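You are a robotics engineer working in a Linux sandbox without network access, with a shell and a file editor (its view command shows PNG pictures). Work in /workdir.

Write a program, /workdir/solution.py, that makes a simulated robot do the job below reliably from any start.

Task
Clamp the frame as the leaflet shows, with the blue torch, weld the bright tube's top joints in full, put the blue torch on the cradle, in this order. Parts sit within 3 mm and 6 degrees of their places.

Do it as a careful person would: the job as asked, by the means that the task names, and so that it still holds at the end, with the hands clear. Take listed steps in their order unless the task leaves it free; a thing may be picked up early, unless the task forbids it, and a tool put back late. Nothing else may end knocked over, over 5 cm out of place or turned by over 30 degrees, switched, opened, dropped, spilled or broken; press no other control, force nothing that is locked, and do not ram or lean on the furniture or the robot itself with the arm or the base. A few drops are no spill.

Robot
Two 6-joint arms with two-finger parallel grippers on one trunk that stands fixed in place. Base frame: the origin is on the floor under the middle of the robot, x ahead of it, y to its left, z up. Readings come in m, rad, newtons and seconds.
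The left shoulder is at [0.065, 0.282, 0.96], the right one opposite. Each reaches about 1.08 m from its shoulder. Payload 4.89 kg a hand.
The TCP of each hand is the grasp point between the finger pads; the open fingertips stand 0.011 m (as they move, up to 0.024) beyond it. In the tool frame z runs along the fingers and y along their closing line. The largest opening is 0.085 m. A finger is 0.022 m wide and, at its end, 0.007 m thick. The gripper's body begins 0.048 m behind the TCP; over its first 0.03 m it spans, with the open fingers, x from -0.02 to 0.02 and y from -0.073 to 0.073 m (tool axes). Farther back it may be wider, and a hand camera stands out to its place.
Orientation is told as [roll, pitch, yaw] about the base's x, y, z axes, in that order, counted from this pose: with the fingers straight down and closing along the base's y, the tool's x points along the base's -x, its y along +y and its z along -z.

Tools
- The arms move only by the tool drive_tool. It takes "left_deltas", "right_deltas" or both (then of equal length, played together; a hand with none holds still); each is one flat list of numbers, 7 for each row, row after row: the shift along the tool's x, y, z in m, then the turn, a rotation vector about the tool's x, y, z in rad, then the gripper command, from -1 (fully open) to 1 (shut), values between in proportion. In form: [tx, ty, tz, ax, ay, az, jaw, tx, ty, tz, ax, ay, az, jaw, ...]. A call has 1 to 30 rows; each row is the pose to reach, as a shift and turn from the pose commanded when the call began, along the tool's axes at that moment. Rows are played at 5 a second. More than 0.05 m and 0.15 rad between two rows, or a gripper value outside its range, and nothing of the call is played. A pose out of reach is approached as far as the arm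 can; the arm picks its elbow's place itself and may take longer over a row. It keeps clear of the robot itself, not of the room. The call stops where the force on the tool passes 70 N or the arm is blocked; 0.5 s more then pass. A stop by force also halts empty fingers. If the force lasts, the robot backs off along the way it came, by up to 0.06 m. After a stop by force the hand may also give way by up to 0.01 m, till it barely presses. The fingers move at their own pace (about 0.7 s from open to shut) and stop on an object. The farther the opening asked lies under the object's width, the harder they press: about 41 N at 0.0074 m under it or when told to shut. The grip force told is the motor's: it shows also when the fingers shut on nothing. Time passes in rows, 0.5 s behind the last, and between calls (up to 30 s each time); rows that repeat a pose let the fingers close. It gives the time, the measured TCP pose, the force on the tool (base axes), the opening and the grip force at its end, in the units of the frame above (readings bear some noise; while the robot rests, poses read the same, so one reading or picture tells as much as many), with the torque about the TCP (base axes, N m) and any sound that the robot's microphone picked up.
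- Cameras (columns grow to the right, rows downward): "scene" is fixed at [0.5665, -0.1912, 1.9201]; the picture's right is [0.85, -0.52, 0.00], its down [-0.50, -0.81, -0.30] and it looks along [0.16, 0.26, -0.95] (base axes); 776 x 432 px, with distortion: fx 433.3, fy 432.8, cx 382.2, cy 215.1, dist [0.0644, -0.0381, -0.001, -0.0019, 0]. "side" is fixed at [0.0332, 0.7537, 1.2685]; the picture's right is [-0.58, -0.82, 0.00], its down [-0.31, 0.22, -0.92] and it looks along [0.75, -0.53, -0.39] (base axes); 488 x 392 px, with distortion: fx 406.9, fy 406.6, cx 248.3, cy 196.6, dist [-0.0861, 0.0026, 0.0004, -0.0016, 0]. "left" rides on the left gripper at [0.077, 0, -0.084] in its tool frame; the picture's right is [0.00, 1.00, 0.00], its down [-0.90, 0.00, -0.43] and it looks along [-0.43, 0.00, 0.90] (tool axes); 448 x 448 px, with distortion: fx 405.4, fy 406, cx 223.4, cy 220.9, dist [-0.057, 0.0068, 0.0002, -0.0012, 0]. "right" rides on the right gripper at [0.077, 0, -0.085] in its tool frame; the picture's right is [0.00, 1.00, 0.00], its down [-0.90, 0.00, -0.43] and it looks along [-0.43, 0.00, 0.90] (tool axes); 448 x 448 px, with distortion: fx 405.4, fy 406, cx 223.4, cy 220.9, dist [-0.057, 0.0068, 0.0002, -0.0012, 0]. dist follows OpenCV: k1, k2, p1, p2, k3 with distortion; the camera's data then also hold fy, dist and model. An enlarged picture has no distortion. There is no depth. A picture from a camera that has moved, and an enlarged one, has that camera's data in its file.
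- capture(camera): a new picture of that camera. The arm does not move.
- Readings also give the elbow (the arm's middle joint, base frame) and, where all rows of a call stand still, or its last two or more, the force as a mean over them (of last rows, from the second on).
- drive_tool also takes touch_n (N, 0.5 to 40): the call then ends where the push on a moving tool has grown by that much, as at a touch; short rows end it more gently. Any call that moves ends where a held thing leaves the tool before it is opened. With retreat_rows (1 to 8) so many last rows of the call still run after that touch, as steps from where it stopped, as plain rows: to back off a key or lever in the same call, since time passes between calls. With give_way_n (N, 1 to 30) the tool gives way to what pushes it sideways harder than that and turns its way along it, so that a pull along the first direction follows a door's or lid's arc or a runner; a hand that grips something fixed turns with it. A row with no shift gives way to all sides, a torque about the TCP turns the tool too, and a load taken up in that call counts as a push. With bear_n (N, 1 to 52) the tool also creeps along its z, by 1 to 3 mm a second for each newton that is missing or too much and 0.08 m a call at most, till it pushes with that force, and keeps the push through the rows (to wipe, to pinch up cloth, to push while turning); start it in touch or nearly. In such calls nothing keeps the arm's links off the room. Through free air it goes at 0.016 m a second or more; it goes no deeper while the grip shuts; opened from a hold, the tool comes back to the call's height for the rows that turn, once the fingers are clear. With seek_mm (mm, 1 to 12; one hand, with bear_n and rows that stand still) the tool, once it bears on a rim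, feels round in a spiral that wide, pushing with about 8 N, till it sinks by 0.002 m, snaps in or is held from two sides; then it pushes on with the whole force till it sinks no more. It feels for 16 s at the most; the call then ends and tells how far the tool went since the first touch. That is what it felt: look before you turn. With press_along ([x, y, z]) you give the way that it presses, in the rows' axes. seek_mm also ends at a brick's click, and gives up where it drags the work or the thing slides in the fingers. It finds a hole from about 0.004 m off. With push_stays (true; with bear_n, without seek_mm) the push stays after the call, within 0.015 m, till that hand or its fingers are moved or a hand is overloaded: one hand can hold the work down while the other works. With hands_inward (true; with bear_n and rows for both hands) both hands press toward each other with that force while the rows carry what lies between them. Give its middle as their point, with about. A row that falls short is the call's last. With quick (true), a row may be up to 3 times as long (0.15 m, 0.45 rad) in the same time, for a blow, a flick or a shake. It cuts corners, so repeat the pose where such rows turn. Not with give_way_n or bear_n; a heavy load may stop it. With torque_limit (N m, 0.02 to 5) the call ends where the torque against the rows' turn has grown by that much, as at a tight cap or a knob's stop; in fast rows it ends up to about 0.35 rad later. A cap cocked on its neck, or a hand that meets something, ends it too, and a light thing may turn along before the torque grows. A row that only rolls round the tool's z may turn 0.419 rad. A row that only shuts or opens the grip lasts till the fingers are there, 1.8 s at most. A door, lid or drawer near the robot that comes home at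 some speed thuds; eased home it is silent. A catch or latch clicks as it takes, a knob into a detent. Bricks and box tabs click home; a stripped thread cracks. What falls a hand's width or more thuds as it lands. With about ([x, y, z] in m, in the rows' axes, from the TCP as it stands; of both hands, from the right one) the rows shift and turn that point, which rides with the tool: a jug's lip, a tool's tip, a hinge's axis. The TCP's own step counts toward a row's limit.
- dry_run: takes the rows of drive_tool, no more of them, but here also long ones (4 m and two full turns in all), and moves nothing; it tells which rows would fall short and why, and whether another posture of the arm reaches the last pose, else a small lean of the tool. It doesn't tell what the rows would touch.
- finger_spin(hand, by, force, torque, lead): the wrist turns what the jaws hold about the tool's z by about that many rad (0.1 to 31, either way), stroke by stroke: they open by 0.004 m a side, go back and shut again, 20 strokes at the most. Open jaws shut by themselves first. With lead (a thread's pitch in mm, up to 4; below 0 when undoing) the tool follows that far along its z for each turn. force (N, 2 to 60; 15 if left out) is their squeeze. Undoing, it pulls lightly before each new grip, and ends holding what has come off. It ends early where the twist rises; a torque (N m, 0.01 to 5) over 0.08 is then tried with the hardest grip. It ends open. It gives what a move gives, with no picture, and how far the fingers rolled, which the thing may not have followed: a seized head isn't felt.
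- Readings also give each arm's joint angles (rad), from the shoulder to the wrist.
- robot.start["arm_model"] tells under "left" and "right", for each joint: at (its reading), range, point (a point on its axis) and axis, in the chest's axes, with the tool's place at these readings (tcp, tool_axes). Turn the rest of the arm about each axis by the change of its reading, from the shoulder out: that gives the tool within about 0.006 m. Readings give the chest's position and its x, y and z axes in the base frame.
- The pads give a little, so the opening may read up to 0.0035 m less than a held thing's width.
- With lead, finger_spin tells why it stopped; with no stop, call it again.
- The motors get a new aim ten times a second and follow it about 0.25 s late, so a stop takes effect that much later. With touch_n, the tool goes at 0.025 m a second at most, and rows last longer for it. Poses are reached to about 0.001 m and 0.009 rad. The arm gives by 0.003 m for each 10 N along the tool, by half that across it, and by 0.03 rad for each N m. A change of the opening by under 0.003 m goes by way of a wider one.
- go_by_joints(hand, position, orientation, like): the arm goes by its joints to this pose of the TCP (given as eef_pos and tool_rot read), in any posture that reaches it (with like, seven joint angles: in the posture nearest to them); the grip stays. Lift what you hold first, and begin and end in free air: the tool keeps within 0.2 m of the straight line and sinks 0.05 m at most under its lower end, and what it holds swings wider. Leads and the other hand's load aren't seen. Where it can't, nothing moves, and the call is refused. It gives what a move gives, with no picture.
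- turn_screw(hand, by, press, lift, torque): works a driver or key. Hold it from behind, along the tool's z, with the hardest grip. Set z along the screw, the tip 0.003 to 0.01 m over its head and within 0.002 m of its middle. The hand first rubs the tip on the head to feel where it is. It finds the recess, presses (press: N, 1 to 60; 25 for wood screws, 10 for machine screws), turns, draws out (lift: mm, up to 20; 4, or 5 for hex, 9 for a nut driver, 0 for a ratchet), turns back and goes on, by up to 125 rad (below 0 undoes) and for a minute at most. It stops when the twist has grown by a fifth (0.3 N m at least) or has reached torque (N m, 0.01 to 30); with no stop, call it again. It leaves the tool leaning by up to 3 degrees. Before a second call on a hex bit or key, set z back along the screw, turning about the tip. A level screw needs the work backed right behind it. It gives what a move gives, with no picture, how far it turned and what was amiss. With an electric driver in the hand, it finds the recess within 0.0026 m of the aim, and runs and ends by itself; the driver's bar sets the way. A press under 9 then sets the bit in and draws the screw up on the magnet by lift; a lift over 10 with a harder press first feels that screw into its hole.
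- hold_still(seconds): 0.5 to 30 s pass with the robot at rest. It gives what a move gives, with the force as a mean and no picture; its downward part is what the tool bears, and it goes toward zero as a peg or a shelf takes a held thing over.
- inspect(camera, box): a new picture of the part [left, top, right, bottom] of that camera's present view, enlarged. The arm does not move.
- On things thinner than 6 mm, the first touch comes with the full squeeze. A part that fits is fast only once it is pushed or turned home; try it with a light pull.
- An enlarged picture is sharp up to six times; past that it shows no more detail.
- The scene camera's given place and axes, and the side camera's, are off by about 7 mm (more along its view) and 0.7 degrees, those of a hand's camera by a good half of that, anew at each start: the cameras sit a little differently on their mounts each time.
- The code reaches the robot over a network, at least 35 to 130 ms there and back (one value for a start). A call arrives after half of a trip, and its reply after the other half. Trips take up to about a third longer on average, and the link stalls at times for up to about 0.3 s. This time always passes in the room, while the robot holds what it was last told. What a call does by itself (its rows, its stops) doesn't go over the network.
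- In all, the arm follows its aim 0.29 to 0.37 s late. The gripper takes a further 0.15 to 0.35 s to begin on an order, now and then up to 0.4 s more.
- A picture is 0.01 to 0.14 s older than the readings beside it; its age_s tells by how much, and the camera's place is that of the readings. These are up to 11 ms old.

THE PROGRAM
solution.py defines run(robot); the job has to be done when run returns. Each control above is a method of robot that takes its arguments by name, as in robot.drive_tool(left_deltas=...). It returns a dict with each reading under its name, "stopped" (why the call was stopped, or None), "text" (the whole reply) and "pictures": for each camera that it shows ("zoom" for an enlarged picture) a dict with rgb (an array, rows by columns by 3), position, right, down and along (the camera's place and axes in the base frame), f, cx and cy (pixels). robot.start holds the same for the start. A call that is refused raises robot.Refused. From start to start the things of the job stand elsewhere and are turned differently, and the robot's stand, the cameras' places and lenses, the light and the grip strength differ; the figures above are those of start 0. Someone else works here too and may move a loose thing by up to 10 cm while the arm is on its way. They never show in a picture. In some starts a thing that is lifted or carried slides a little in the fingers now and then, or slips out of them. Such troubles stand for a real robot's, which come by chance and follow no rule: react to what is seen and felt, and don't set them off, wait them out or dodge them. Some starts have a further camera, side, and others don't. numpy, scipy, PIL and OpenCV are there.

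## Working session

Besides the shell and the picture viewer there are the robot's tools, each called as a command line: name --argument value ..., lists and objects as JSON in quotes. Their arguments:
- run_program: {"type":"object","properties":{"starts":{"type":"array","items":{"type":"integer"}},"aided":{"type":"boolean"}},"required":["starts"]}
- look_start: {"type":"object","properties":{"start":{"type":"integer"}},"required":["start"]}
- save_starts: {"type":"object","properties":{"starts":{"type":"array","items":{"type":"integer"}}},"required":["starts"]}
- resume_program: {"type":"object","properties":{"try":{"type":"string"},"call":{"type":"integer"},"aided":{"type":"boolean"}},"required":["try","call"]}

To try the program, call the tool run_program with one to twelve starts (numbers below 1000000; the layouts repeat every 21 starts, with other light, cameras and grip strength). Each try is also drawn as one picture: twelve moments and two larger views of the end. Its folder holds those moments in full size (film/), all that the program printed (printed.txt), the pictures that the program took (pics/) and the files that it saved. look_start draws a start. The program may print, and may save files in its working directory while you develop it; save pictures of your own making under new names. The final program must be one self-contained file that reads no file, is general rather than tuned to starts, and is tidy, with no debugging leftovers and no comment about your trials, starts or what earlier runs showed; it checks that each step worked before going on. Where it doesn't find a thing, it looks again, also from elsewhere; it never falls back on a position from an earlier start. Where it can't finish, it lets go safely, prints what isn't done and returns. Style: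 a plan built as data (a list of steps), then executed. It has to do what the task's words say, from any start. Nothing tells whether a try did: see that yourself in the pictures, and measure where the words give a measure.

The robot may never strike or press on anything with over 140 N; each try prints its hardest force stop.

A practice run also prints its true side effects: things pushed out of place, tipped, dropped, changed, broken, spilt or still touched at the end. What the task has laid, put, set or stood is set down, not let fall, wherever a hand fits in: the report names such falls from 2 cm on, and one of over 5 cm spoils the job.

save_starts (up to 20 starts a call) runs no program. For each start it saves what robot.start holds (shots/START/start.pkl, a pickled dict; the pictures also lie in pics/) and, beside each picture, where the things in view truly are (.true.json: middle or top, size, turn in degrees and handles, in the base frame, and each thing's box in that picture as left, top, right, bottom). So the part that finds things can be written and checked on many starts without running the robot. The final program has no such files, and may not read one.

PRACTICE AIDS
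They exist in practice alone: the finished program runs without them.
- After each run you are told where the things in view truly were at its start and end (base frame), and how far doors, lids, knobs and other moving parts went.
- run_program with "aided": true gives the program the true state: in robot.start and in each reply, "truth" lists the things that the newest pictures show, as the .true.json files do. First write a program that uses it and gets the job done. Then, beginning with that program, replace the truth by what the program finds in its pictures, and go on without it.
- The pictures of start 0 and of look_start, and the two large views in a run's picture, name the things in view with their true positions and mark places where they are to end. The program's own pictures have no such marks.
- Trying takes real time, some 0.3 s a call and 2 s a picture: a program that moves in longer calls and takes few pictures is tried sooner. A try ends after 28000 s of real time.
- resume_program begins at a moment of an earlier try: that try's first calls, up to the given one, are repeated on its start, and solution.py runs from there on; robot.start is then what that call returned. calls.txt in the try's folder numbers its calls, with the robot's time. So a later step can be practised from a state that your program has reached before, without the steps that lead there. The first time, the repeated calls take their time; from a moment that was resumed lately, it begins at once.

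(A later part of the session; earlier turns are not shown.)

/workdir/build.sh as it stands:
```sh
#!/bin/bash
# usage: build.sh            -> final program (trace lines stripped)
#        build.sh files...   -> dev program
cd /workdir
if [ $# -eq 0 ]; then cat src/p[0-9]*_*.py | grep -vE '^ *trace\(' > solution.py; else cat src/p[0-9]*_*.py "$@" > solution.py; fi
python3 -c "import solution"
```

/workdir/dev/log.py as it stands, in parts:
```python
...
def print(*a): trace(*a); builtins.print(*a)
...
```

View /workdir/m1.png

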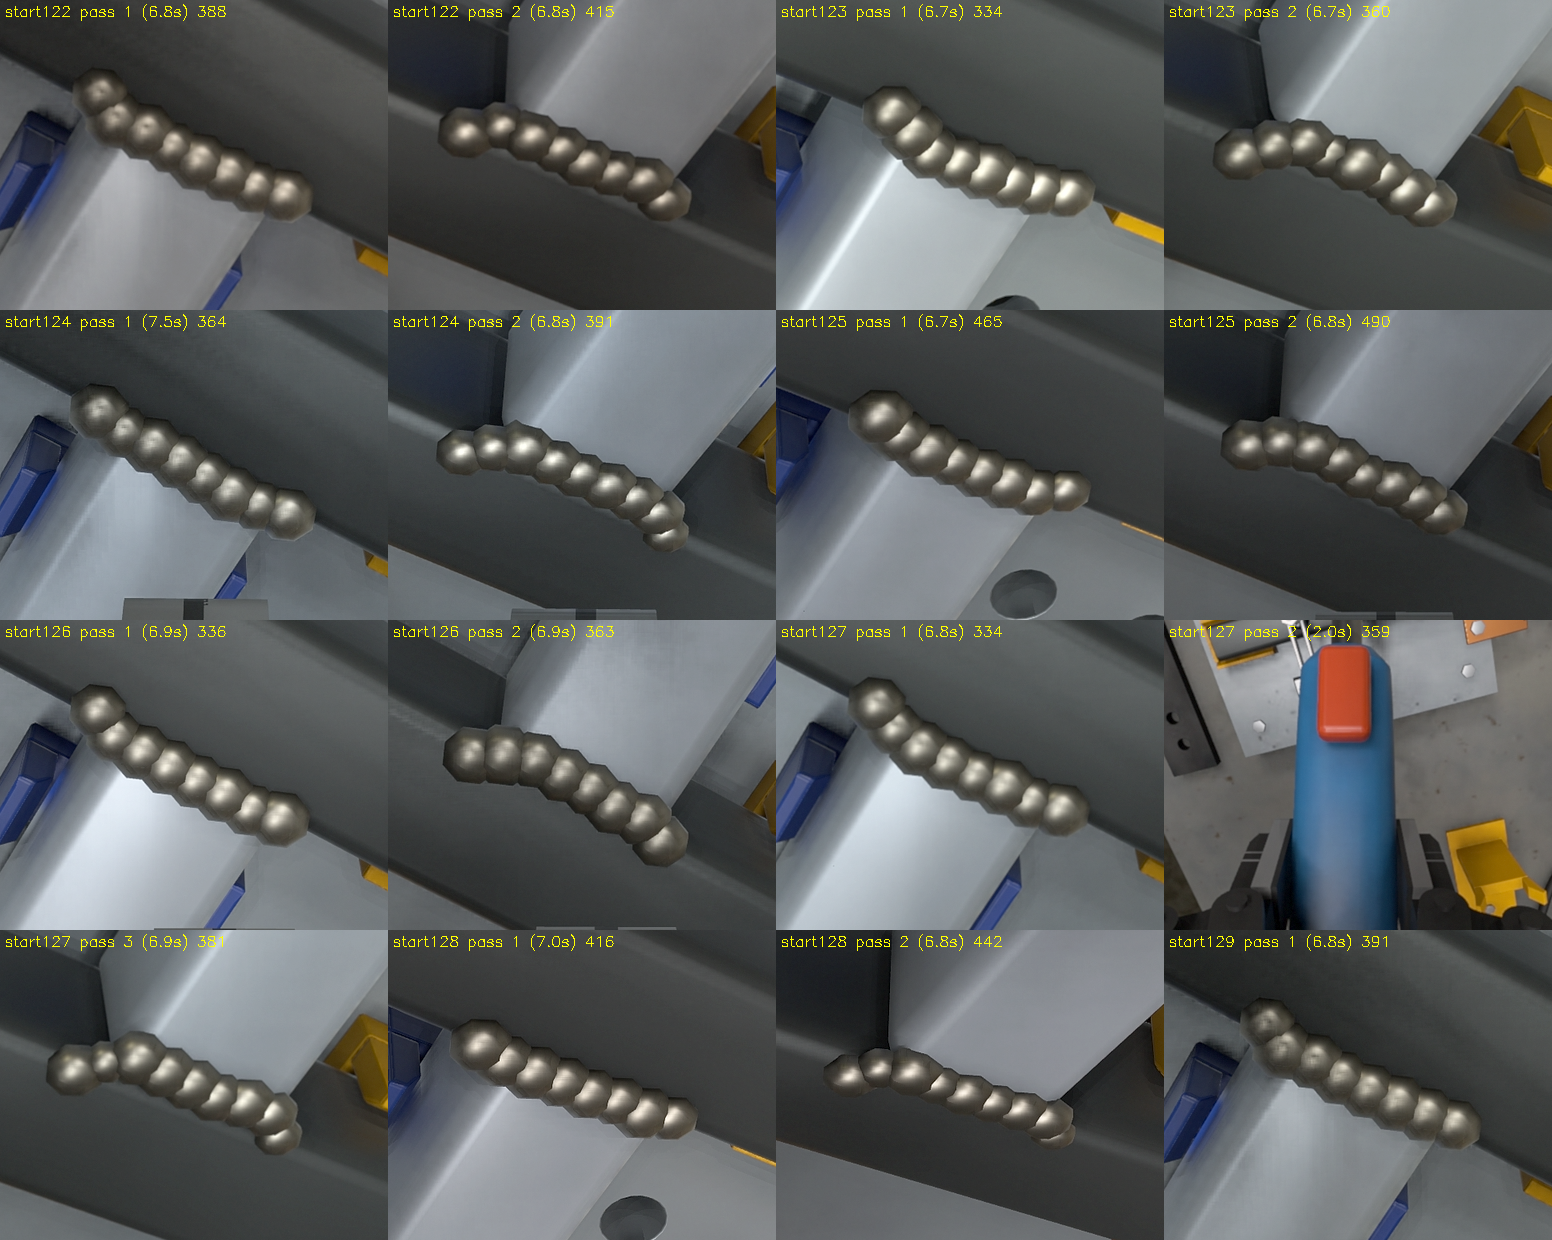

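View /workdir/m2.png

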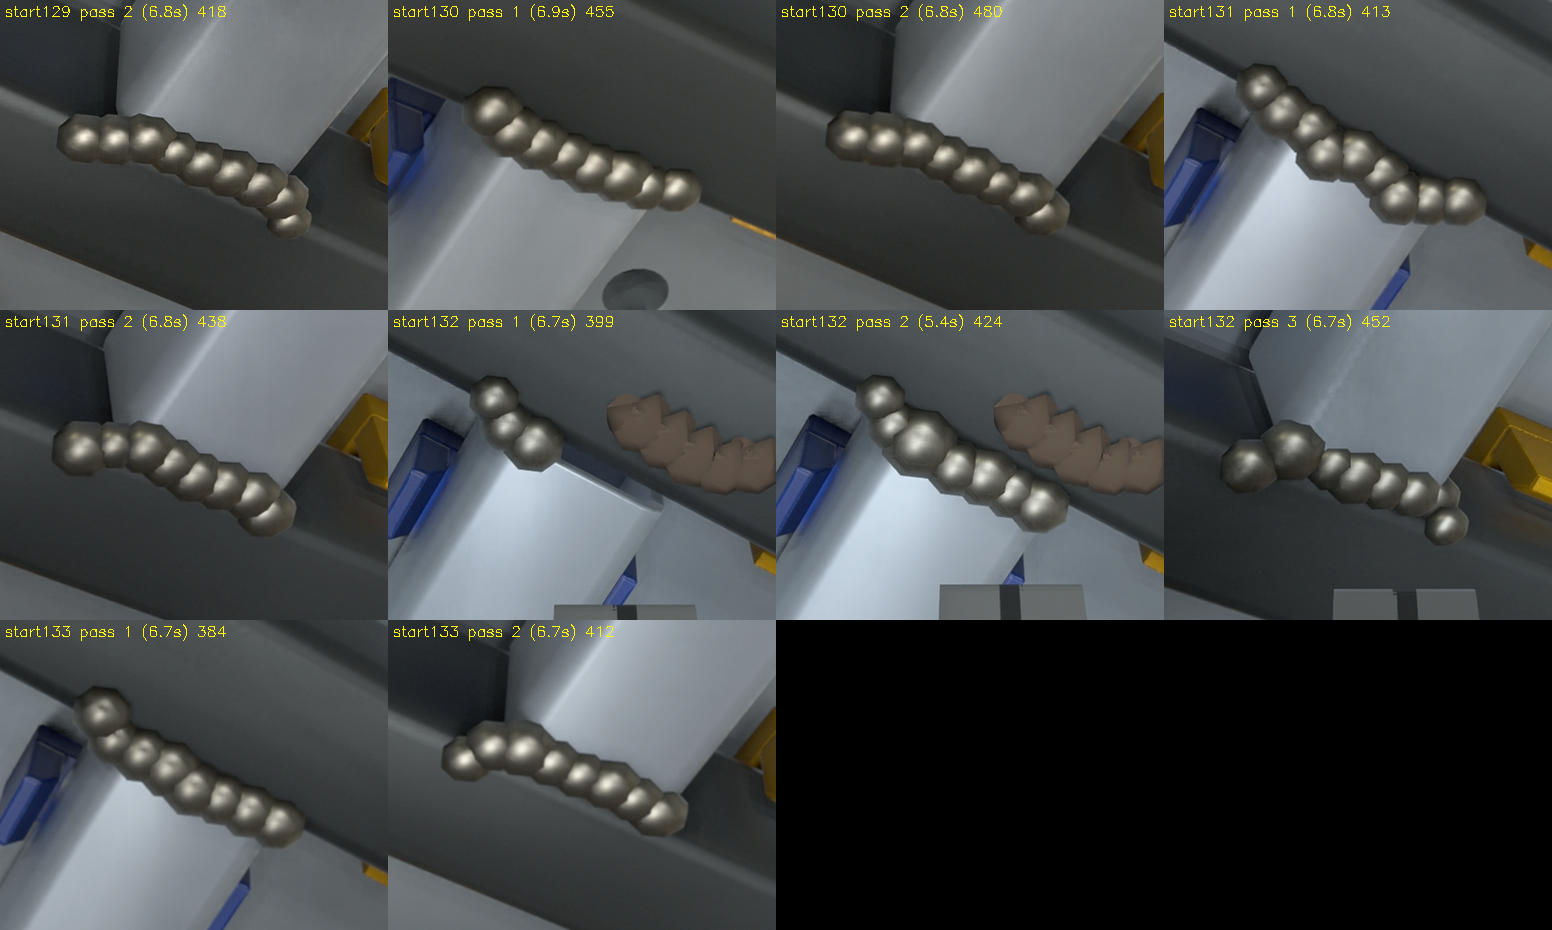

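```bash
cd /workdir && cp solution.py /tmp/sol_before.py && ./build.sh && cmp solution.py /tmp/sol_before.py && echo same && wc -l solution.py && ls runs | tail -15 && ls runs/042_start132 && ls runs/042_start132/pics | tail -80 && cat runs/042_start132/printed.txt
```

```text
same
2267 solution.py
041_start119
041_start120
041_start121
042_start122
042_start123
042_start124
042_start125
042_start126
042_start127
042_start128
042_start129
042_start130
042_start131
042_start132
042_start133
calls.txt
film
film.png
pics
printed.txt
solution.py
349_zoom.json
349_zoom.png
359_zoom.json
359_zoom.png
360_zoom.json
360_zoom.png
361_zoom.json
361_zoom.png
362_zoom.json
362_zoom.png
363_zoom.json
363_zoom.png
365_zoom.json
365_zoom.png
367_zoom.json
367_zoom.png
371_zoom.json
371_zoom.png
377_zoom.json
377_zoom.png
378_zoom.json
378_zoom.png
380_zoom.json
380_zoom.png
381_zoom.json
381_zoom.png
383_zoom.json
383_zoom.png
391_zoom.json
391_zoom.png
393_zoom.json
393_zoom.png
399_zoom.json
399_zoom.png
402_zoom.json
402_zoom.png
403_zoom.json
403_zoom.png
405_zoom.json
405_zoom.png
406_zoom.json
406_zoom.png
409_zoom.json
409_zoom.png
416_zoom.json
416_zoom.png
418_zoom.json
418_zoom.png
424_zoom.json
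424_zoom.png
428_zoom.json
428_zoom.png
429_zoom.json
429_zoom.png
431_zoom.json
431_zoom.png
432_zoom.json
432_zoom.png
434_zoom.json
434_zoom.png
441_zoom.json
441_zoom.png
443_zoom.json
443_zoom.png
452_zoom.json
452_zoom.png
459_zoom.json
459_zoom.png
461_zoom.json
461_zoom.png
470_zoom.json
470_zoom.png
471_zoom.json
471_zoom.png
472_zoom.json
472_zoom.png
474_zoom.json
474_zoom.png
477_zoom.json
477_zoom.png
seat the near right nest: stopped in row 2 (left hand): the held thing left the tool; the commanded pose is now the measured one
```

```bash
cd /workdir && cat dev/t_final.py && ls src && wc -l src/* && tail -120 runs/042_start132/calls.txt | cut -c1-220
```

```text
"usage: t_final.py RUNNO: the picture taken after each pass, from a run without logs"
import glob,json,sys,cv2,numpy as np
ims=[]
for d in sorted(glob.glob(f'runs/{sys.argv[1]}_start*'),key=lambda d:int(d.split('start')[1])):
    calls=[(int(a),float(b),c) for a,b,_,c in (l.split()[:4] for l in open(d+'/calls.txt') if l.split()[0].isdigit())]
    pics=sorted(glob.glob(d+'/pics/*_zoom.png')); ins=[k for k,c in enumerate(calls) if c[2]=='inspect']
    assert len(pics)==len(ins),(d,len(pics),len(ins))
    pic=dict(zip(ins,pics)); n=0
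    for k in range(len(calls)//2,len(calls)-4):
        if [c[2][0] for c in calls[k:k+4]]==list('idid') and calls[k+1][1]-calls[k][1]<2.5:
            J=lambda i: json.load(open(pic[i][:-4]+'.json'))
            if np.linalg.norm(np.subtract(J(k)['position'],J(k+2)['position']))<0.004:
                i=min(i for i in ins if i>k+3); im=cv2.imread(pic[i]); im=(255*(im/255.)**.75).astype(np.uint8)[60:370,30:418]
                cv2.putText(im,f"{d.split('_')[1]} pass {n+1} ({calls[k+3][1]-calls[k+2][1]:.1f}s) {pic[i][-12:-9]}",(4,16),0,.5,(0,255,255),1); ims.append(im); n+=1
    print(d,n,'passes')
for name,part in (('m1.png',ims[:16]),('m2.png',ims[16:])):
    part=part+[0*ims[0]]*(-len(part)%4)
    if part: cv2.imwrite(name,np.vstack([np.hstack(part[i:i+4]) for i in range(0,len(part),4)]))
p1_geom.py
p2_things.py
p3_plan.py
p4_vision.py
p5_robot.py
p6_move.py
p7_survey.py
p8_fit.py
p8a_clamp.py
p8b_weld.py
p99_plan.py
   236 src/p1_geom.py
   172 src/p2_things.py
   503 src/p3_plan.py
   465 src/p4_vision.py
   116 src/p5_robot.py
    79 src/p6_move.py
   210 src/p7_survey.py
   207 src/p8_fit.py
    48 src/p8a_clamp.py
   211 src/p8b_weld.py
    47 src/p99_plan.py
  2294 total
309 690.0 s drive_tool
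310 691.9 s drive_tool
311 698.4 s drive_tool
312 701.0 s drive_tool
313 703.2 s drive_tool
314 706.6 s drive_tool
315 706.7 s inspect
316 706.9 s inspect
317 707.1 s inspect
318 707.2 s inspect
319 707.3 s inspect
320 711.2 s drive_tool
321 711.3 s inspect
322 714.4 s drive_tool
323 714.5 s inspect
324 738.6 s drive_tool
325 742.4 s drive_tool
326 742.5 s inspect
327 745.3 s drive_tool
328 747.2 s drive_tool
329 749.9 s drive_tool
330 751.6 s drive_tool
331 757.2 s drive_tool
332 757.3 s inspect
333 757.4 s inspect
334 761.2 s drive_tool
335 761.3 s inspect
336 763.3 s inspect
337 766.1 s drive_tool
338 766.3 s inspect
339 772.4 s drive_tool
340 773.6 s drive_tool
341 775.6 s drive_tool
342 779.6 s drive_tool
343 782.3 s drive_tool
344 784.3 s drive_tool
345 784.4 s inspect
346 786.3 s drive_tool
347 786.5 s inspect
348 793.2 s drive_tool
349 795.5 s drive_tool
350 799.3 s drive_tool
351 800.9 s drive_tool
352 806.3 s drive_tool
353 806.5 s inspect
354 813.0 s drive_tool
355 814.7 s drive_tool
356 814.8 s inspect
357 814.9 s inspect
358 818.6 s drive_tool
359 818.8 s inspect
360 820.9 s inspect
361 826.4 s drive_tool
362 826.5 s inspect
363 831.0 s drive_tool
364 832.2 s drive_tool
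365 833.5 s drive_tool
366 837.4 s drive_tool
367 840.1 s drive_tool
368 842.2 s drive_tool
369 842.4 s inspect
370 844.3 s drive_tool
371 844.4 s inspect
372 849.8 s drive_tool
373 852.0 s drive_tool
374 855.8 s drive_tool
375 857.4 s drive_tool
376 862.9 s drive_tool
377 863.0 s inspect
378 869.2 s drive_tool
379 870.6 s drive_tool
380 870.7 s inspect
381 870.8 s inspect
382 874.7 s drive_tool
383 874.9 s inspect
384 876.3 s inspect
385 879.0 s drive_tool
386 879.1 s inspect
387 883.6 s drive_tool
388 884.8 s drive_tool
389 886.1 s drive_tool
390 890.3 s drive_tool
391 892.9 s drive_tool
392 894.8 s drive_tool
393 894.9 s inspect
394 896.9 s drive_tool
395 897.0 s inspect
396 903.7 s drive_tool
397 906.0 s drive_tool
398 910.1 s drive_tool
399 912.0 s drive_tool
400 913.9 s drive_tool
401 918.6 s drive_tool
402 920.5 s drive_tool
403 920.6 s inspect
404 922.3 s drive_tool
405 926.4 s drive_tool
406 928.3 s drive_tool
407 931.0 s drive_tool
408 932.5 s drive_tool
409 935.3 s drive_tool
410 935.4 s inspect
411 940.0 s drive_tool
412 940.1 s inspect
413 944.0 s drive_tool
414 945.1 s drive_tool
415 948.6 s drive_tool
416 950.1 s drive_tool
417 951.8 s drive_tool
418 956.2 s drive_tool
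419 957.8 s drive_tool
420 962.0 s drive_tool
421 962.1 s inspect
422 962.2 s inspect
423 962.3 s inspect
424 966.1 s drive_tool
425 966.3 s inspect
426 969.4 s drive_tool
427 969.5 s inspect
428 973.7 s drive_tool
```

```bash
cd /workdir && cmp solution.py runs/042_start132/solution.py && echo "same as the one that ran" && cat runs/042_start132/printed.txt && cat src/p8b_weld.py
```

```text
same as the one that ran
seat the near right nest: stopped in row 2 (left hand): the held thing left the tool; the commanded pose is now the measured one


# ------------------------------------------------------------------------------------------ welding

TRAVEL_STEP = 1.24      # the nozzle's way in a row of 0.2 s
RUN_IN, RUN_OUT = 2.2, 3.8      # how far the arc goes before and after a bare stretch
CLEAR, TOUCHING, PRESSED = 25.0, -3.0, -15.0        # heights of the fingertips' aim over the trigger
CLICK_DELAY = 0.4       # in rows, from the fingertips' touch to the click
GIVE = 5.3      # by how much the torch yields to a finger that clicks it
BEAD_PLAYS = (0.0, 1.2, 1.2)        # how far the bead may stay off the seam after each pass; more would overheat it


class Welder(Clamper):
    """Works the torch: one hand holds it and the other clicks its trigger."""

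    def __init__(self, robot):
        super().__init__(robot)
        self.passes = {1: 0, -1: 0}     # for each joint

    def holder(self):
        return next((hand for hand in HANDS if self.loads[hand]), None)

    def burning(self):
        return self.arms.clicks % 2 == 1

    def find_joints(self):
        """See where the tube lies along its length, in which it has some play between the beams."""
        tube = next(part for part in self.cell.fitted if part.kind is TUBE)
        self.park(*HANDS)
        for close in (False, True):
            views = self.close_views(tube, "left") if close else [self.view("scene", tube.corners(), 25)]
            slack = (1.5, 1, 0.5, 1, 1, 1)
            found = fit(views, TUBE.shape, tube.pose, self.blockers(tube), slack, tube.pose, (2, 1.5, 1, 0.8))
            trace("  joints", round(found.support, 2), untwist(inv(tube.pose) @ found.pose), found.spread)
            if found.support > 0.5 and apart(found.pose, tube.pose)[0] < 3.5:
                self.cell.joint_offset = 0.8 * (inv(self.cell.bench) @ found.pose)[1, 3]
                return
        raise Setback("the tube is not seen in its saddles")

    def loose_torch(self):
        self.survey()
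        torch = next((part for part in self.cell.loose if part.kind is TORCH), None)
        if torch is None:
            raise Setback("the torch is not in sight")
        self.examine(torch)
        return torch

    def take_torch(self):
        """Lift the torch off its cradle; from here on each click switches it."""
        if not self.holder():
            torch = self.loose_torch()
            self.arms.clicks = 0
            if apart(torch.pose, self.cell.cradle)[0] < 6:
                self.cell.cradle = torch.pose
            self.lift_torch(torch)

    def lift_torch(self, torch):
        transfer = self.cell.torch_transfer(torch)
        if transfer is None:
            raise Setback("no hand can take the torch")
        trace("  torch transfer", transfer.hand, transfer.cost, untwist(transfer.grasp), untwist(inv(transfer.lying) @ transfer.source))
        self.pick(torch, transfer)

    def held_torch(self):
        """The hand that holds the torch, switched off; a torch that lies loose is taken up first."""
        if not self.holder():
            self.lift_torch(self.loose_torch())
        hand = self.holder()
        if self.burning():
            self.switch_off(hand, self.take_aim(hand, -1)[1])
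        return hand

    def weld(self, side):
        """Weld a joint, and then whatever stretch of it the pictures show to be bare."""
        hand = self.held_torch()
        bare, brown = self.see_joint(hand, side) if self.passes[side] else ([(-JOINT_HALF, JOINT_HALF)], False)
        while bare and self.passes[side] < len(BEAD_PLAYS):
            self.lay_bead(hand, side, bare[0][0] - RUN_IN, bare[0][1] + RUN_OUT)
            bare, brown = self.see_joint(hand, side)
        if bare or brown:
            print(f"Not done: a sound weld; part of this joint looks {'bare' if bare else 'dull brown'}")

    def take_aim(self, hand, side):
        """Hold the torch over a joint, measure its nozzle and bring the other hand over the trigger.

        Tells the nozzle's stance, the pressing hand's pose on the torch and how the torch looks from its own hand.
        """
        cell, other, load = self.cell, OTHER[hand], self.loads[hand]
        for measured in (False, True):
            _, stance, press = cell.weld_way(hand, load.pose, side)
            if stance is None:
                self.hang_up(hand)
                raise Setback("the joint is out of reach as the torch is held")
            self.park(other)
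            torch = cell.torch_over(side, stance, -JOINT_HALF, AIMING_HEIGHT)
            self.travel(hand, torch @ inv(load.pose))
            if not measured:
                look = self.measure_nozzle(hand)
        self.arms.grip(other, 0)
        self.travel(other, torch @ shift(z=CLEAR) @ press)
        return stance, press, look

    def measure_nozzle(self, hand):
        other, load = OTHER[hand], self.loads[hand]
        look = self.view(hand)
        self.measure_load(hand, True)
        tool = self.arms.tool(hand)
        nozzle = apply(tool @ load.pose, NOZZLE_CORNERS)
        views = [self.view(other, nozzle, 12)]
        if self.vantage(other, nozzle, (190, 240, 300), views):
            views.append(self.view(other, nozzle, 12))
        slack = (1.5, 0.7, 1.5, 0.5, 0.7, 0.5)
        found = fit([look, *views], TORCH.shape, tool @ load.pose, self.blockers(), slack, tool, (2, 1.5, 1, 0.8))
        trace("  nozzle", len(views), round(found.support, 2), untwist(inv(tool @ load.pose @ NOZZLE) @ found.pose @ NOZZLE))
        if found.support < 0.5:
            raise Setback("the nozzle is not seen clearly")
        load.pose = inv(tool) @ found.pose
        return look

    def both_rows(self, hand, press, torches, fingers):
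        """Rows for the two hands from the torch's poses and the fingertips' heights over its trigger."""
        torches = [torch @ shift(z=GIVE * (finger <= PRESSED)) for torch, finger in zip(torches, fingers)]
        return {hand: [torch @ inv(self.loads[hand].pose) for torch in torches],
                OTHER[hand]: [torch @ shift(z=finger) @ press for torch, finger in zip(torches, fingers)]}

    def poise(self, hand, side, x):
        """Bring the nozzle down over a place on a joint and then the fingertips onto the trigger.

        Should the torch slide in the fingers on the way, aim is taken anew.
        """
        cell, arms, load = self.cell, self.arms, self.loads[hand]
        for tolerance in (2.0, 3.0, 5.0):
            stance, press, look = self.take_aim(hand, side)
            low = cell.torch_over(side, stance, x, STANDOFF)
            descent = straight(cell.torch_over(side, stance, -JOINT_HALF, AIMING_HEIGHT), low, 6) + [low]
            for torches, fingers in ((descent, [CLEAR] * len(descent)), ([low] * 6, np.linspace(CLEAR, TOUCHING, 6))):
                arms.drive(self.both_rows(hand, press, torches, fingers))
                earlier, look = look, self.view(hand)
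                slid = slide_in_pads(earlier, look, TORCH.shape, arms.tool(hand), load.pose)
                trace("  slid", untwist(inv(load.pose @ NOZZLE) @ slid @ load.pose @ NOZZLE), look.number)
                if apart(load.pose @ NOZZLE, slid @ load.pose @ NOZZLE)[0] > tolerance:
                    break
            else:
                return stance, press
            arms.drive(self.both_rows(hand, press, descent[::-1], [CLEAR] * len(descent)))
            self.switch_off(hand, press)
        raise Setback("the torch keeps sliding in the fingers")

    def lay_bead(self, hand, side, start, end):
        """Click the torch on, travel from start to end along a joint, click it off and lift it, all in one call."""
        cell, arms = self.cell, self.arms
        count = max(round((end - start) / TRAVEL_STEP), 5)
        places = (start + end) / 2 + (np.arange(count + 6) - count / 2 - CLICK_DELAY) * TRAVEL_STEP
        heights = STANDOFF + np.r_[np.zeros(count + 4), 10, AIMING_HEIGHT - STANDOFF]
        stance, press = self.poise(hand, side, places[0])
        torches = [cell.torch_over(side, stance, *place) for place in zip(places, heights)]
        click = [TOUCHING, PRESSED, PRESSED, TOUCHING]
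        trace("  start", untwist(inv(torches[0] @ NOZZLE) @ arms.tool(hand) @ self.loads[hand].pose @ NOZZLE), untwist(stance), arms.force(OTHER[hand]))
        self.passes[side] += 1
        arms.drive(self.both_rows(hand, press, torches[1:], (click + [2] * (count - 4) + click + [6, CLEAR])[1:]))
        trace("  passed", arms.clicks, self.view(hand).number)
        self.switch_off(hand, press)

    def switch_off(self, hand, press):
        for depth in (PRESSED, PRESSED - 4, PRESSED - 8):
            if self.burning():
                torch = self.arms.aims[hand] @ self.loads[hand].pose
                fingers = [10, TOUCHING, depth, depth, TOUCHING, 10, CLEAR]
                self.arms.drive(self.both_rows(hand, press, [torch] * len(fingers), fingers))
        if self.burning():
            raise Setback("the torch does not click off")

    def see_joint(self, hand, side):
        """Draw the torch back, and judge the bead on a joint through the other hand's camera."""
        other, joint = OTHER[hand], self.cell.joint(side)
        self.park(other)
        back = -unit((self.arms.aims[hand] @ self.loads[hand].pose)[:3, 0] * (1, 1, 0))
        any(self.try_travel(hand, shift(*80 * back + rise * UP) @ self.arms.aims[hand]) for rise in (20, 60, 100))
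        points, views = apply(joint, list(itertools.product((-14, 14), (-5, 5), (0.5,)))), []
        while len(views) < 3 and self.vantage(other, points, (200, 250, 300), views):
            views.append(self.view(other, points, 14))
            if views[-1].shows(points, self.limb(hand)).all():
                trace("  bead", side, judge_bead(views[-1], joint, BEAD_PLAYS[self.passes[side] - 1]), views[-1].number)
                return judge_bead(views[-1], joint, BEAD_PLAYS[self.passes[side] - 1])
        raise Setback("no camera gets to see the joint")

    def hang_up(self, hand):
        """Lay the torch on its cradle and let go of it."""
        cell, load = self.cell, self.loads[hand]
        self.park(OTHER[hand])
        for target in (TORCH.rocked(cell.cradle, skew) for skew in SQUARE + SLIGHT):
            if self.hover(hand, target):
                return self.put(hand, target, True)
        raise Setback("the cradle is out of reach as the torch is held")

    def put_torch_back(self):
        for _ in range(3):
            if self.holder() or self.burning():
                self.hang_up(self.held_torch())
            torch = self.loose_torch()
            trace("  torch on cradle", untwist(inv(self.cell.cradle) @ torch.pose))
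            if np.all(np.less(apart(torch.pose, self.cell.cradle), (4, 6))):
                self.park(*HANDS)
                return
            self.lift_torch(torch)
        raise Setback("the torch does not get to its place")

    def let_go(self):
        if self.holder():
            self.hang_up(self.held_torch())
        self.park(*HANDS)
```

```bash
cd /workdir && python3 - <<'E'
import glob,json,numpy as np
d='runs/042_start132'
calls=[(int(a),float(b),c) for a,b,_,c in (l.split()[:4] for l in open(d+'/calls.txt') if l.split()[0].isdigit())]
pics=sorted(glob.glob(d+'/pics/*_zoom.png')); ins=[k for k,c in enumerate(calls) if c[2]=='inspect']
pic=dict(zip(ins,pics))
for k in ins:
    if calls[k][0]>=305:
        J=json.load(open(pic[k][:-4]+'.json'))
        print(calls[k][:2],pic[k][-12:],np.round(J['position'],3),np.round(J['along'],2),round(J.get('f',0)),J.get('camera'))
E
```

```text
(305, 680.6) 348_zoom.png [0.575 0.355 1.899] [ 0.26 -0.22 -0.94] 2716 None
(306, 680.8) 349_zoom.png [0.575 0.355 1.899] [ 0.26 -0.22 -0.94] 2716 None
(315, 706.7) 359_zoom.png [0.575 0.355 1.899] [ 0.26 -0.22 -0.94] 2716 None
(316, 706.9) 360_zoom.png [0.575 0.355 1.899] [ 0.26 -0.22 -0.94] 2708 None
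(317, 707.1) 361_zoom.png [0.575 0.355 1.899] [ 0.26 -0.22 -0.94] 956 None
(318, 707.2) 362_zoom.png [0.575 0.355 1.899] [ 0.26 -0.22 -0.94] 833 None
(319, 707.3) 363_zoom.png [0.575 0.355 1.899] [ 0.26 -0.22 -0.94] 726 None
(321, 711.3) 365_zoom.png [ 0.73  -0.373  1.078] [ 0.56  0.32 -0.76] 391 None
(323, 714.5) 367_zoom.png [ 0.675 -0.116  1.012] [ 0.72 -0.41 -0.56] 402 None
(326, 742.5) 371_zoom.png [ 0.924 -0.292  0.997] [ 0.    0.25 -0.97] 391 None
(332, 757.3) 377_zoom.png [0.819 0.098 1.088] [-0.11 -0.19 -0.98] 391 None
(333, 757.4) 378_zoom.png [0.819 0.099 1.088] [-0.11 -0.19 -0.98] 391 None
(335, 761.3) 380_zoom.png [0.53  0.147 1.15 ] [ 0.77 -0.21 -0.6 ] 427 None
(336, 763.3) 381_zoom.png [0.53  0.147 1.15 ] [ 0.77 -0.21 -0.6 ] 2421 None
(338, 766.3) 383_zoom.png [0.776 0.296 0.965] [ 0.41 -0.71 -0.57] 1198 None
(345, 784.4) 391_zoom.png [0.82  0.102 1.058] [-0.11 -0.17 -0.98] 391 None
(347, 786.5) 393_zoom.png [0.82  0.102 1.057] [-0.11 -0.17 -0.98] 391 None
(353, 806.5) 399_zoom.png [0.828 0.24  0.982] [ 0.21 -0.37 -0.9 ] 1562 None
(356, 814.8) 402_zoom.png [0.819 0.096 1.088] [-0.11 -0.18 -0.98] 391 None
(357, 814.9) 403_zoom.png [0.819 0.096 1.088] [-0.11 -0.18 -0.98] 391 None
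(359, 818.8) 405_zoom.png [0.531 0.146 1.151] [ 0.77 -0.21 -0.6 ] 427 None
(360, 820.9) 406_zoom.png [0.531 0.146 1.151] [ 0.77 -0.21 -0.6 ] 2380 None
(362, 826.5) 409_zoom.png [0.814 0.24  1.04 ] [ 0.19 -0.42 -0.89] 1275 None
(369, 842.4) 416_zoom.png [0.832 0.108 1.056] [-0.14 -0.25 -0.96] 391 None
(371, 844.4) 418_zoom.png [0.832 0.108 1.053] [-0.14 -0.25 -0.96] 391 None
(377, 863.0) 424_zoom.png [0.828 0.242 0.98 ] [ 0.21 -0.37 -0.9 ] 1576 None
(380, 870.7) 428_zoom.png [0.844 0.014 1.091] [-0.21 -0.36 -0.91] 391 None
(381, 870.8) 429_zoom.png [0.844 0.014 1.091] [-0.21 -0.36 -0.91] 391 None
(383, 874.9) 431_zoom.png [0.562 0.108 1.152] [ 0.71 -0.41 -0.57] 414 None
(384, 876.3) 432_zoom.png [0.562 0.108 1.152] [ 0.71 -0.41 -0.57] 2375 None
(386, 879.1) 434_zoom.png [0.77  0.196 0.926] [ 0.47 -0.82 -0.33] 1206 None
(393, 894.9) 441_zoom.png [0.842 0.012 1.06 ] [-0.21 -0.37 -0.91] 391 None
(395, 897.0) 443_zoom.png [0.842 0.012 1.06 ] [-0.21 -0.37 -0.91] 391 None
(403, 920.6) 452_zoom.png [0.784 0.117 0.96 ] [ 0.45 -0.37 -0.81] 1562 None
(410, 935.4) 459_zoom.png [ 0.922 -0.283  0.987] [ 0.01  0.17 -0.99] 391 None
(412, 940.1) 461_zoom.png [ 0.579 -0.059  0.872] [ 0.86 -0.5  -0.09] 521 None
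(421, 962.1) 470_zoom.png [0.575 0.355 1.899] [ 0.26 -0.22 -0.94] 956 None
(422, 962.2) 471_zoom.png [0.575 0.355 1.899] [ 0.26 -0.22 -0.94] 833 None
(423, 962.3) 472_zoom.png [0.575 0.355 1.899] [ 0.26 -0.22 -0.94] 726 None
(425, 966.3) 474_zoom.png [ 0.727 -0.372  1.083] [ 0.56  0.32 -0.76] 395 None
(427, 969.5) 477_zoom.png [ 0.674 -0.116  1.014] [ 0.72 -0.41 -0.56] 403 None
```

```bash
cd /workdir && python3 - <<'E'
import cv2,numpy as np
d='runs/042_start132/pics/'
L=lambda n: cv2.imread(d+f'{n}_zoom.png')
a,b,c,e=L(393),L(402),L(399),L(424)
ov=np.dstack([cv2.cvtColor(a,6),cv2.cvtColor(b,6),cv2.cvtColor(b,6)])
ims=[]
for im,t in ((a,'before pass 1'),(b,'after pass 1'),(ov,'overlay'),(c,'bead after pass 1'),(e,'bead after pass 2'),(L(452),'right joint')):
    im=(255*(cv2.resize(im,(520,520))/255.)**.75).astype(np.uint8); cv2.putText(im,t,(4,18),0,.6,(0,255,255),2); ims.append(im)
cv2.imwrite('m3.png',np.vstack([np.hstack(ims[:3]),np.hstack(ims[3:])]))
E
```

```text
(no output)
```

View /workdir/m3.png

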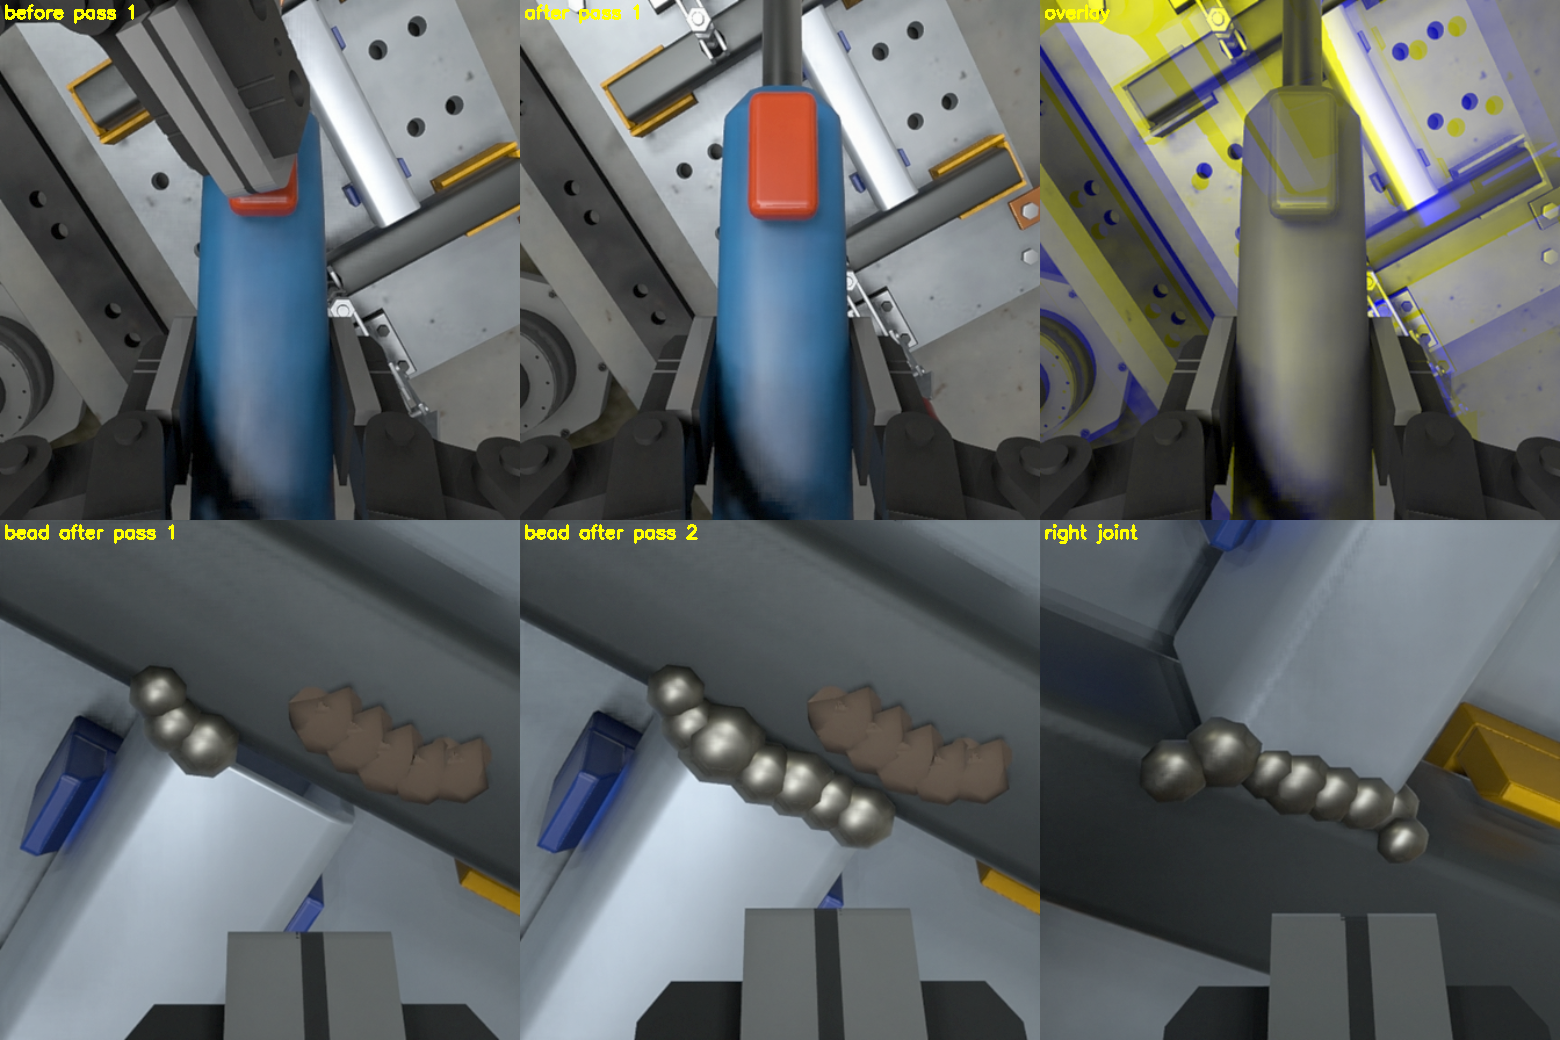

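```bash
cd /workdir && python3 - <<'E'
import cv2,numpy as np
d='runs/042_start132/pics/'
L=lambda n: cv2.imread(d+f'{n}_zoom.png')
ims=[]
for n in (377,391,393,402,416,428):
    im=L(n); h=cv2.cvtColor(im,cv2.COLOR_BGR2HSV)
    red=((h[...,0]<10)|(h[...,0]>170))&(h[...,1]>140)&(h[...,2]>70); red[:,:170]=0; red[:,290:]=0; red[260:]=0
    ys,xs=np.nonzero(red); print(n,im.shape,'trigger rows',ys.min(),ys.max(),'cols',xs.min(),xs.max())
    c=cv2.resize(im[0:300,140:310],None,fx=1.6,fy=1.6); c=(255*(c/255.)**.75).astype(np.uint8)
    for y in range(0,480,48): cv2.line(c,(0,y),(272,y),(0,255,0),1)
    cv2.putText(c,str(n),(4,18),0,.6,(0,255,255),2); ims.append(c)
cv2.imwrite('m3.png',np.hstack(ims))
E
```

```text
377 (448, 448, 3) trigger rows 81 184 cols 197 255
391 (448, 448, 3) trigger rows 92 184 cols 197 255
393 (448, 448, 3) trigger rows 140 184 cols 198 255
402 (448, 448, 3) trigger rows 80 188 cols 197 255
416 (448, 448, 3) trigger rows 121 188 cols 197 256
428 (448, 448, 3) trigger rows 80 188 cols 197 256
```

View /workdir/m3.png

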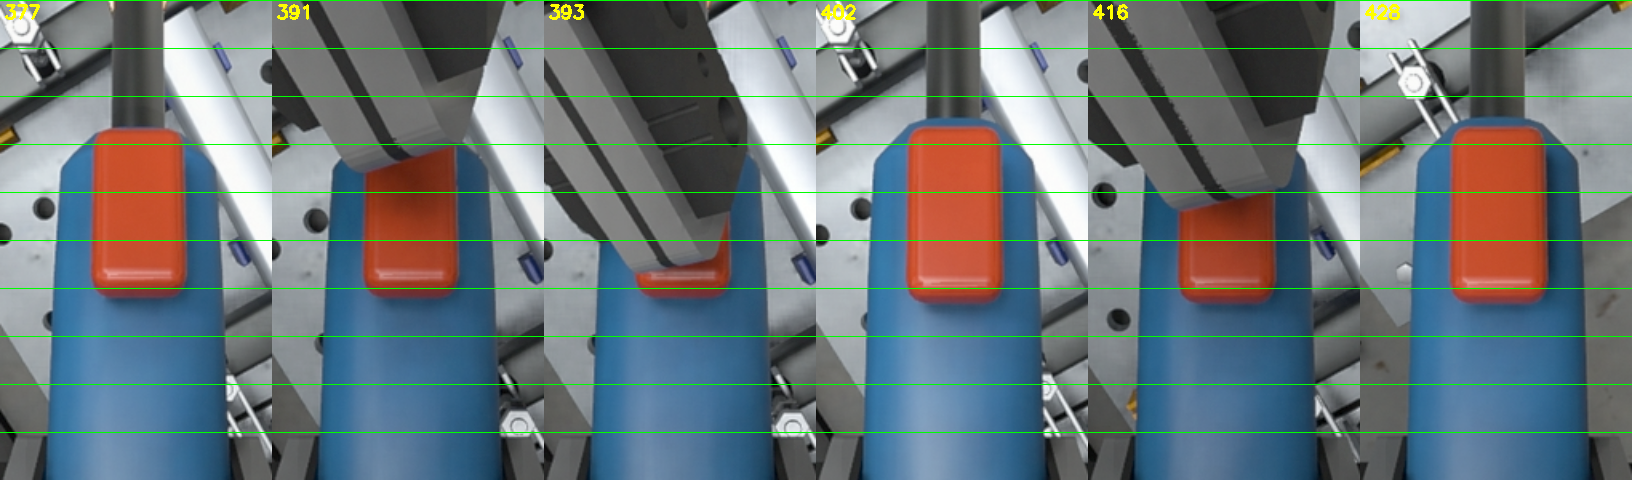

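```bash
cd /workdir && for d in runs/042_start*; do cmp -s solution.py $d/solution.py && s=same || s=DIFFERENT; echo "== $d ($s)"; cut -c1-170 $d/printed.txt; done; python3 -m py_compile solution.py && echo compiles; grep -nE "trace|open\(|imwrite|pickle|truth" solution.py
```

```text
== runs/042_start122 (same)
== runs/042_start123 (same)
lay the torch on its cradle: the torch cannot be put in its place as it is held
== runs/042_start124 (same)
== runs/042_start125 (same)
seat the far right nest: the fingers did not close well on the nest
== runs/042_start126 (same)
== runs/042_start127 (same)
== runs/042_start128 (same)
lay the bright tube in its saddles: stopped in row 8 (right hand): the held thing left the tool; the commanded pose is now the measured one
== runs/042_start129 (same)
lay the right beam in its nests: stopped in row 8 (left hand): the held thing left the tool; the commanded pose is now the measured one
== runs/042_start130 (same)
seat the far right nest: the nest has moved
lay the left beam in its nests: the beam cannot be put in its place as it is held
== runs/042_start131 (same)
lay the left beam in its nests: stopped in row 19 (left hand): the held thing left the tool; the commanded pose is now the measured one
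lay the left beam in its nests: stopped in row 11 (left hand): the held thing left the tool; the commanded pose is now the measured one
== runs/042_start132 (same)
seat the near right nest: stopped in row 2 (left hand): the held thing left the tool; the commanded pose is now the measured one
== runs/042_start133 (same)
seat the near right nest: stopped in row 8 (right hand): the held thing left the tool; the commanded pose is now the measured one
seat the near right nest: the nest has moved
lay the bright tube in its saddles: stopped in row 8 (left hand): the held thing left the tool; the commanded pose is now the measured one
compiles
```

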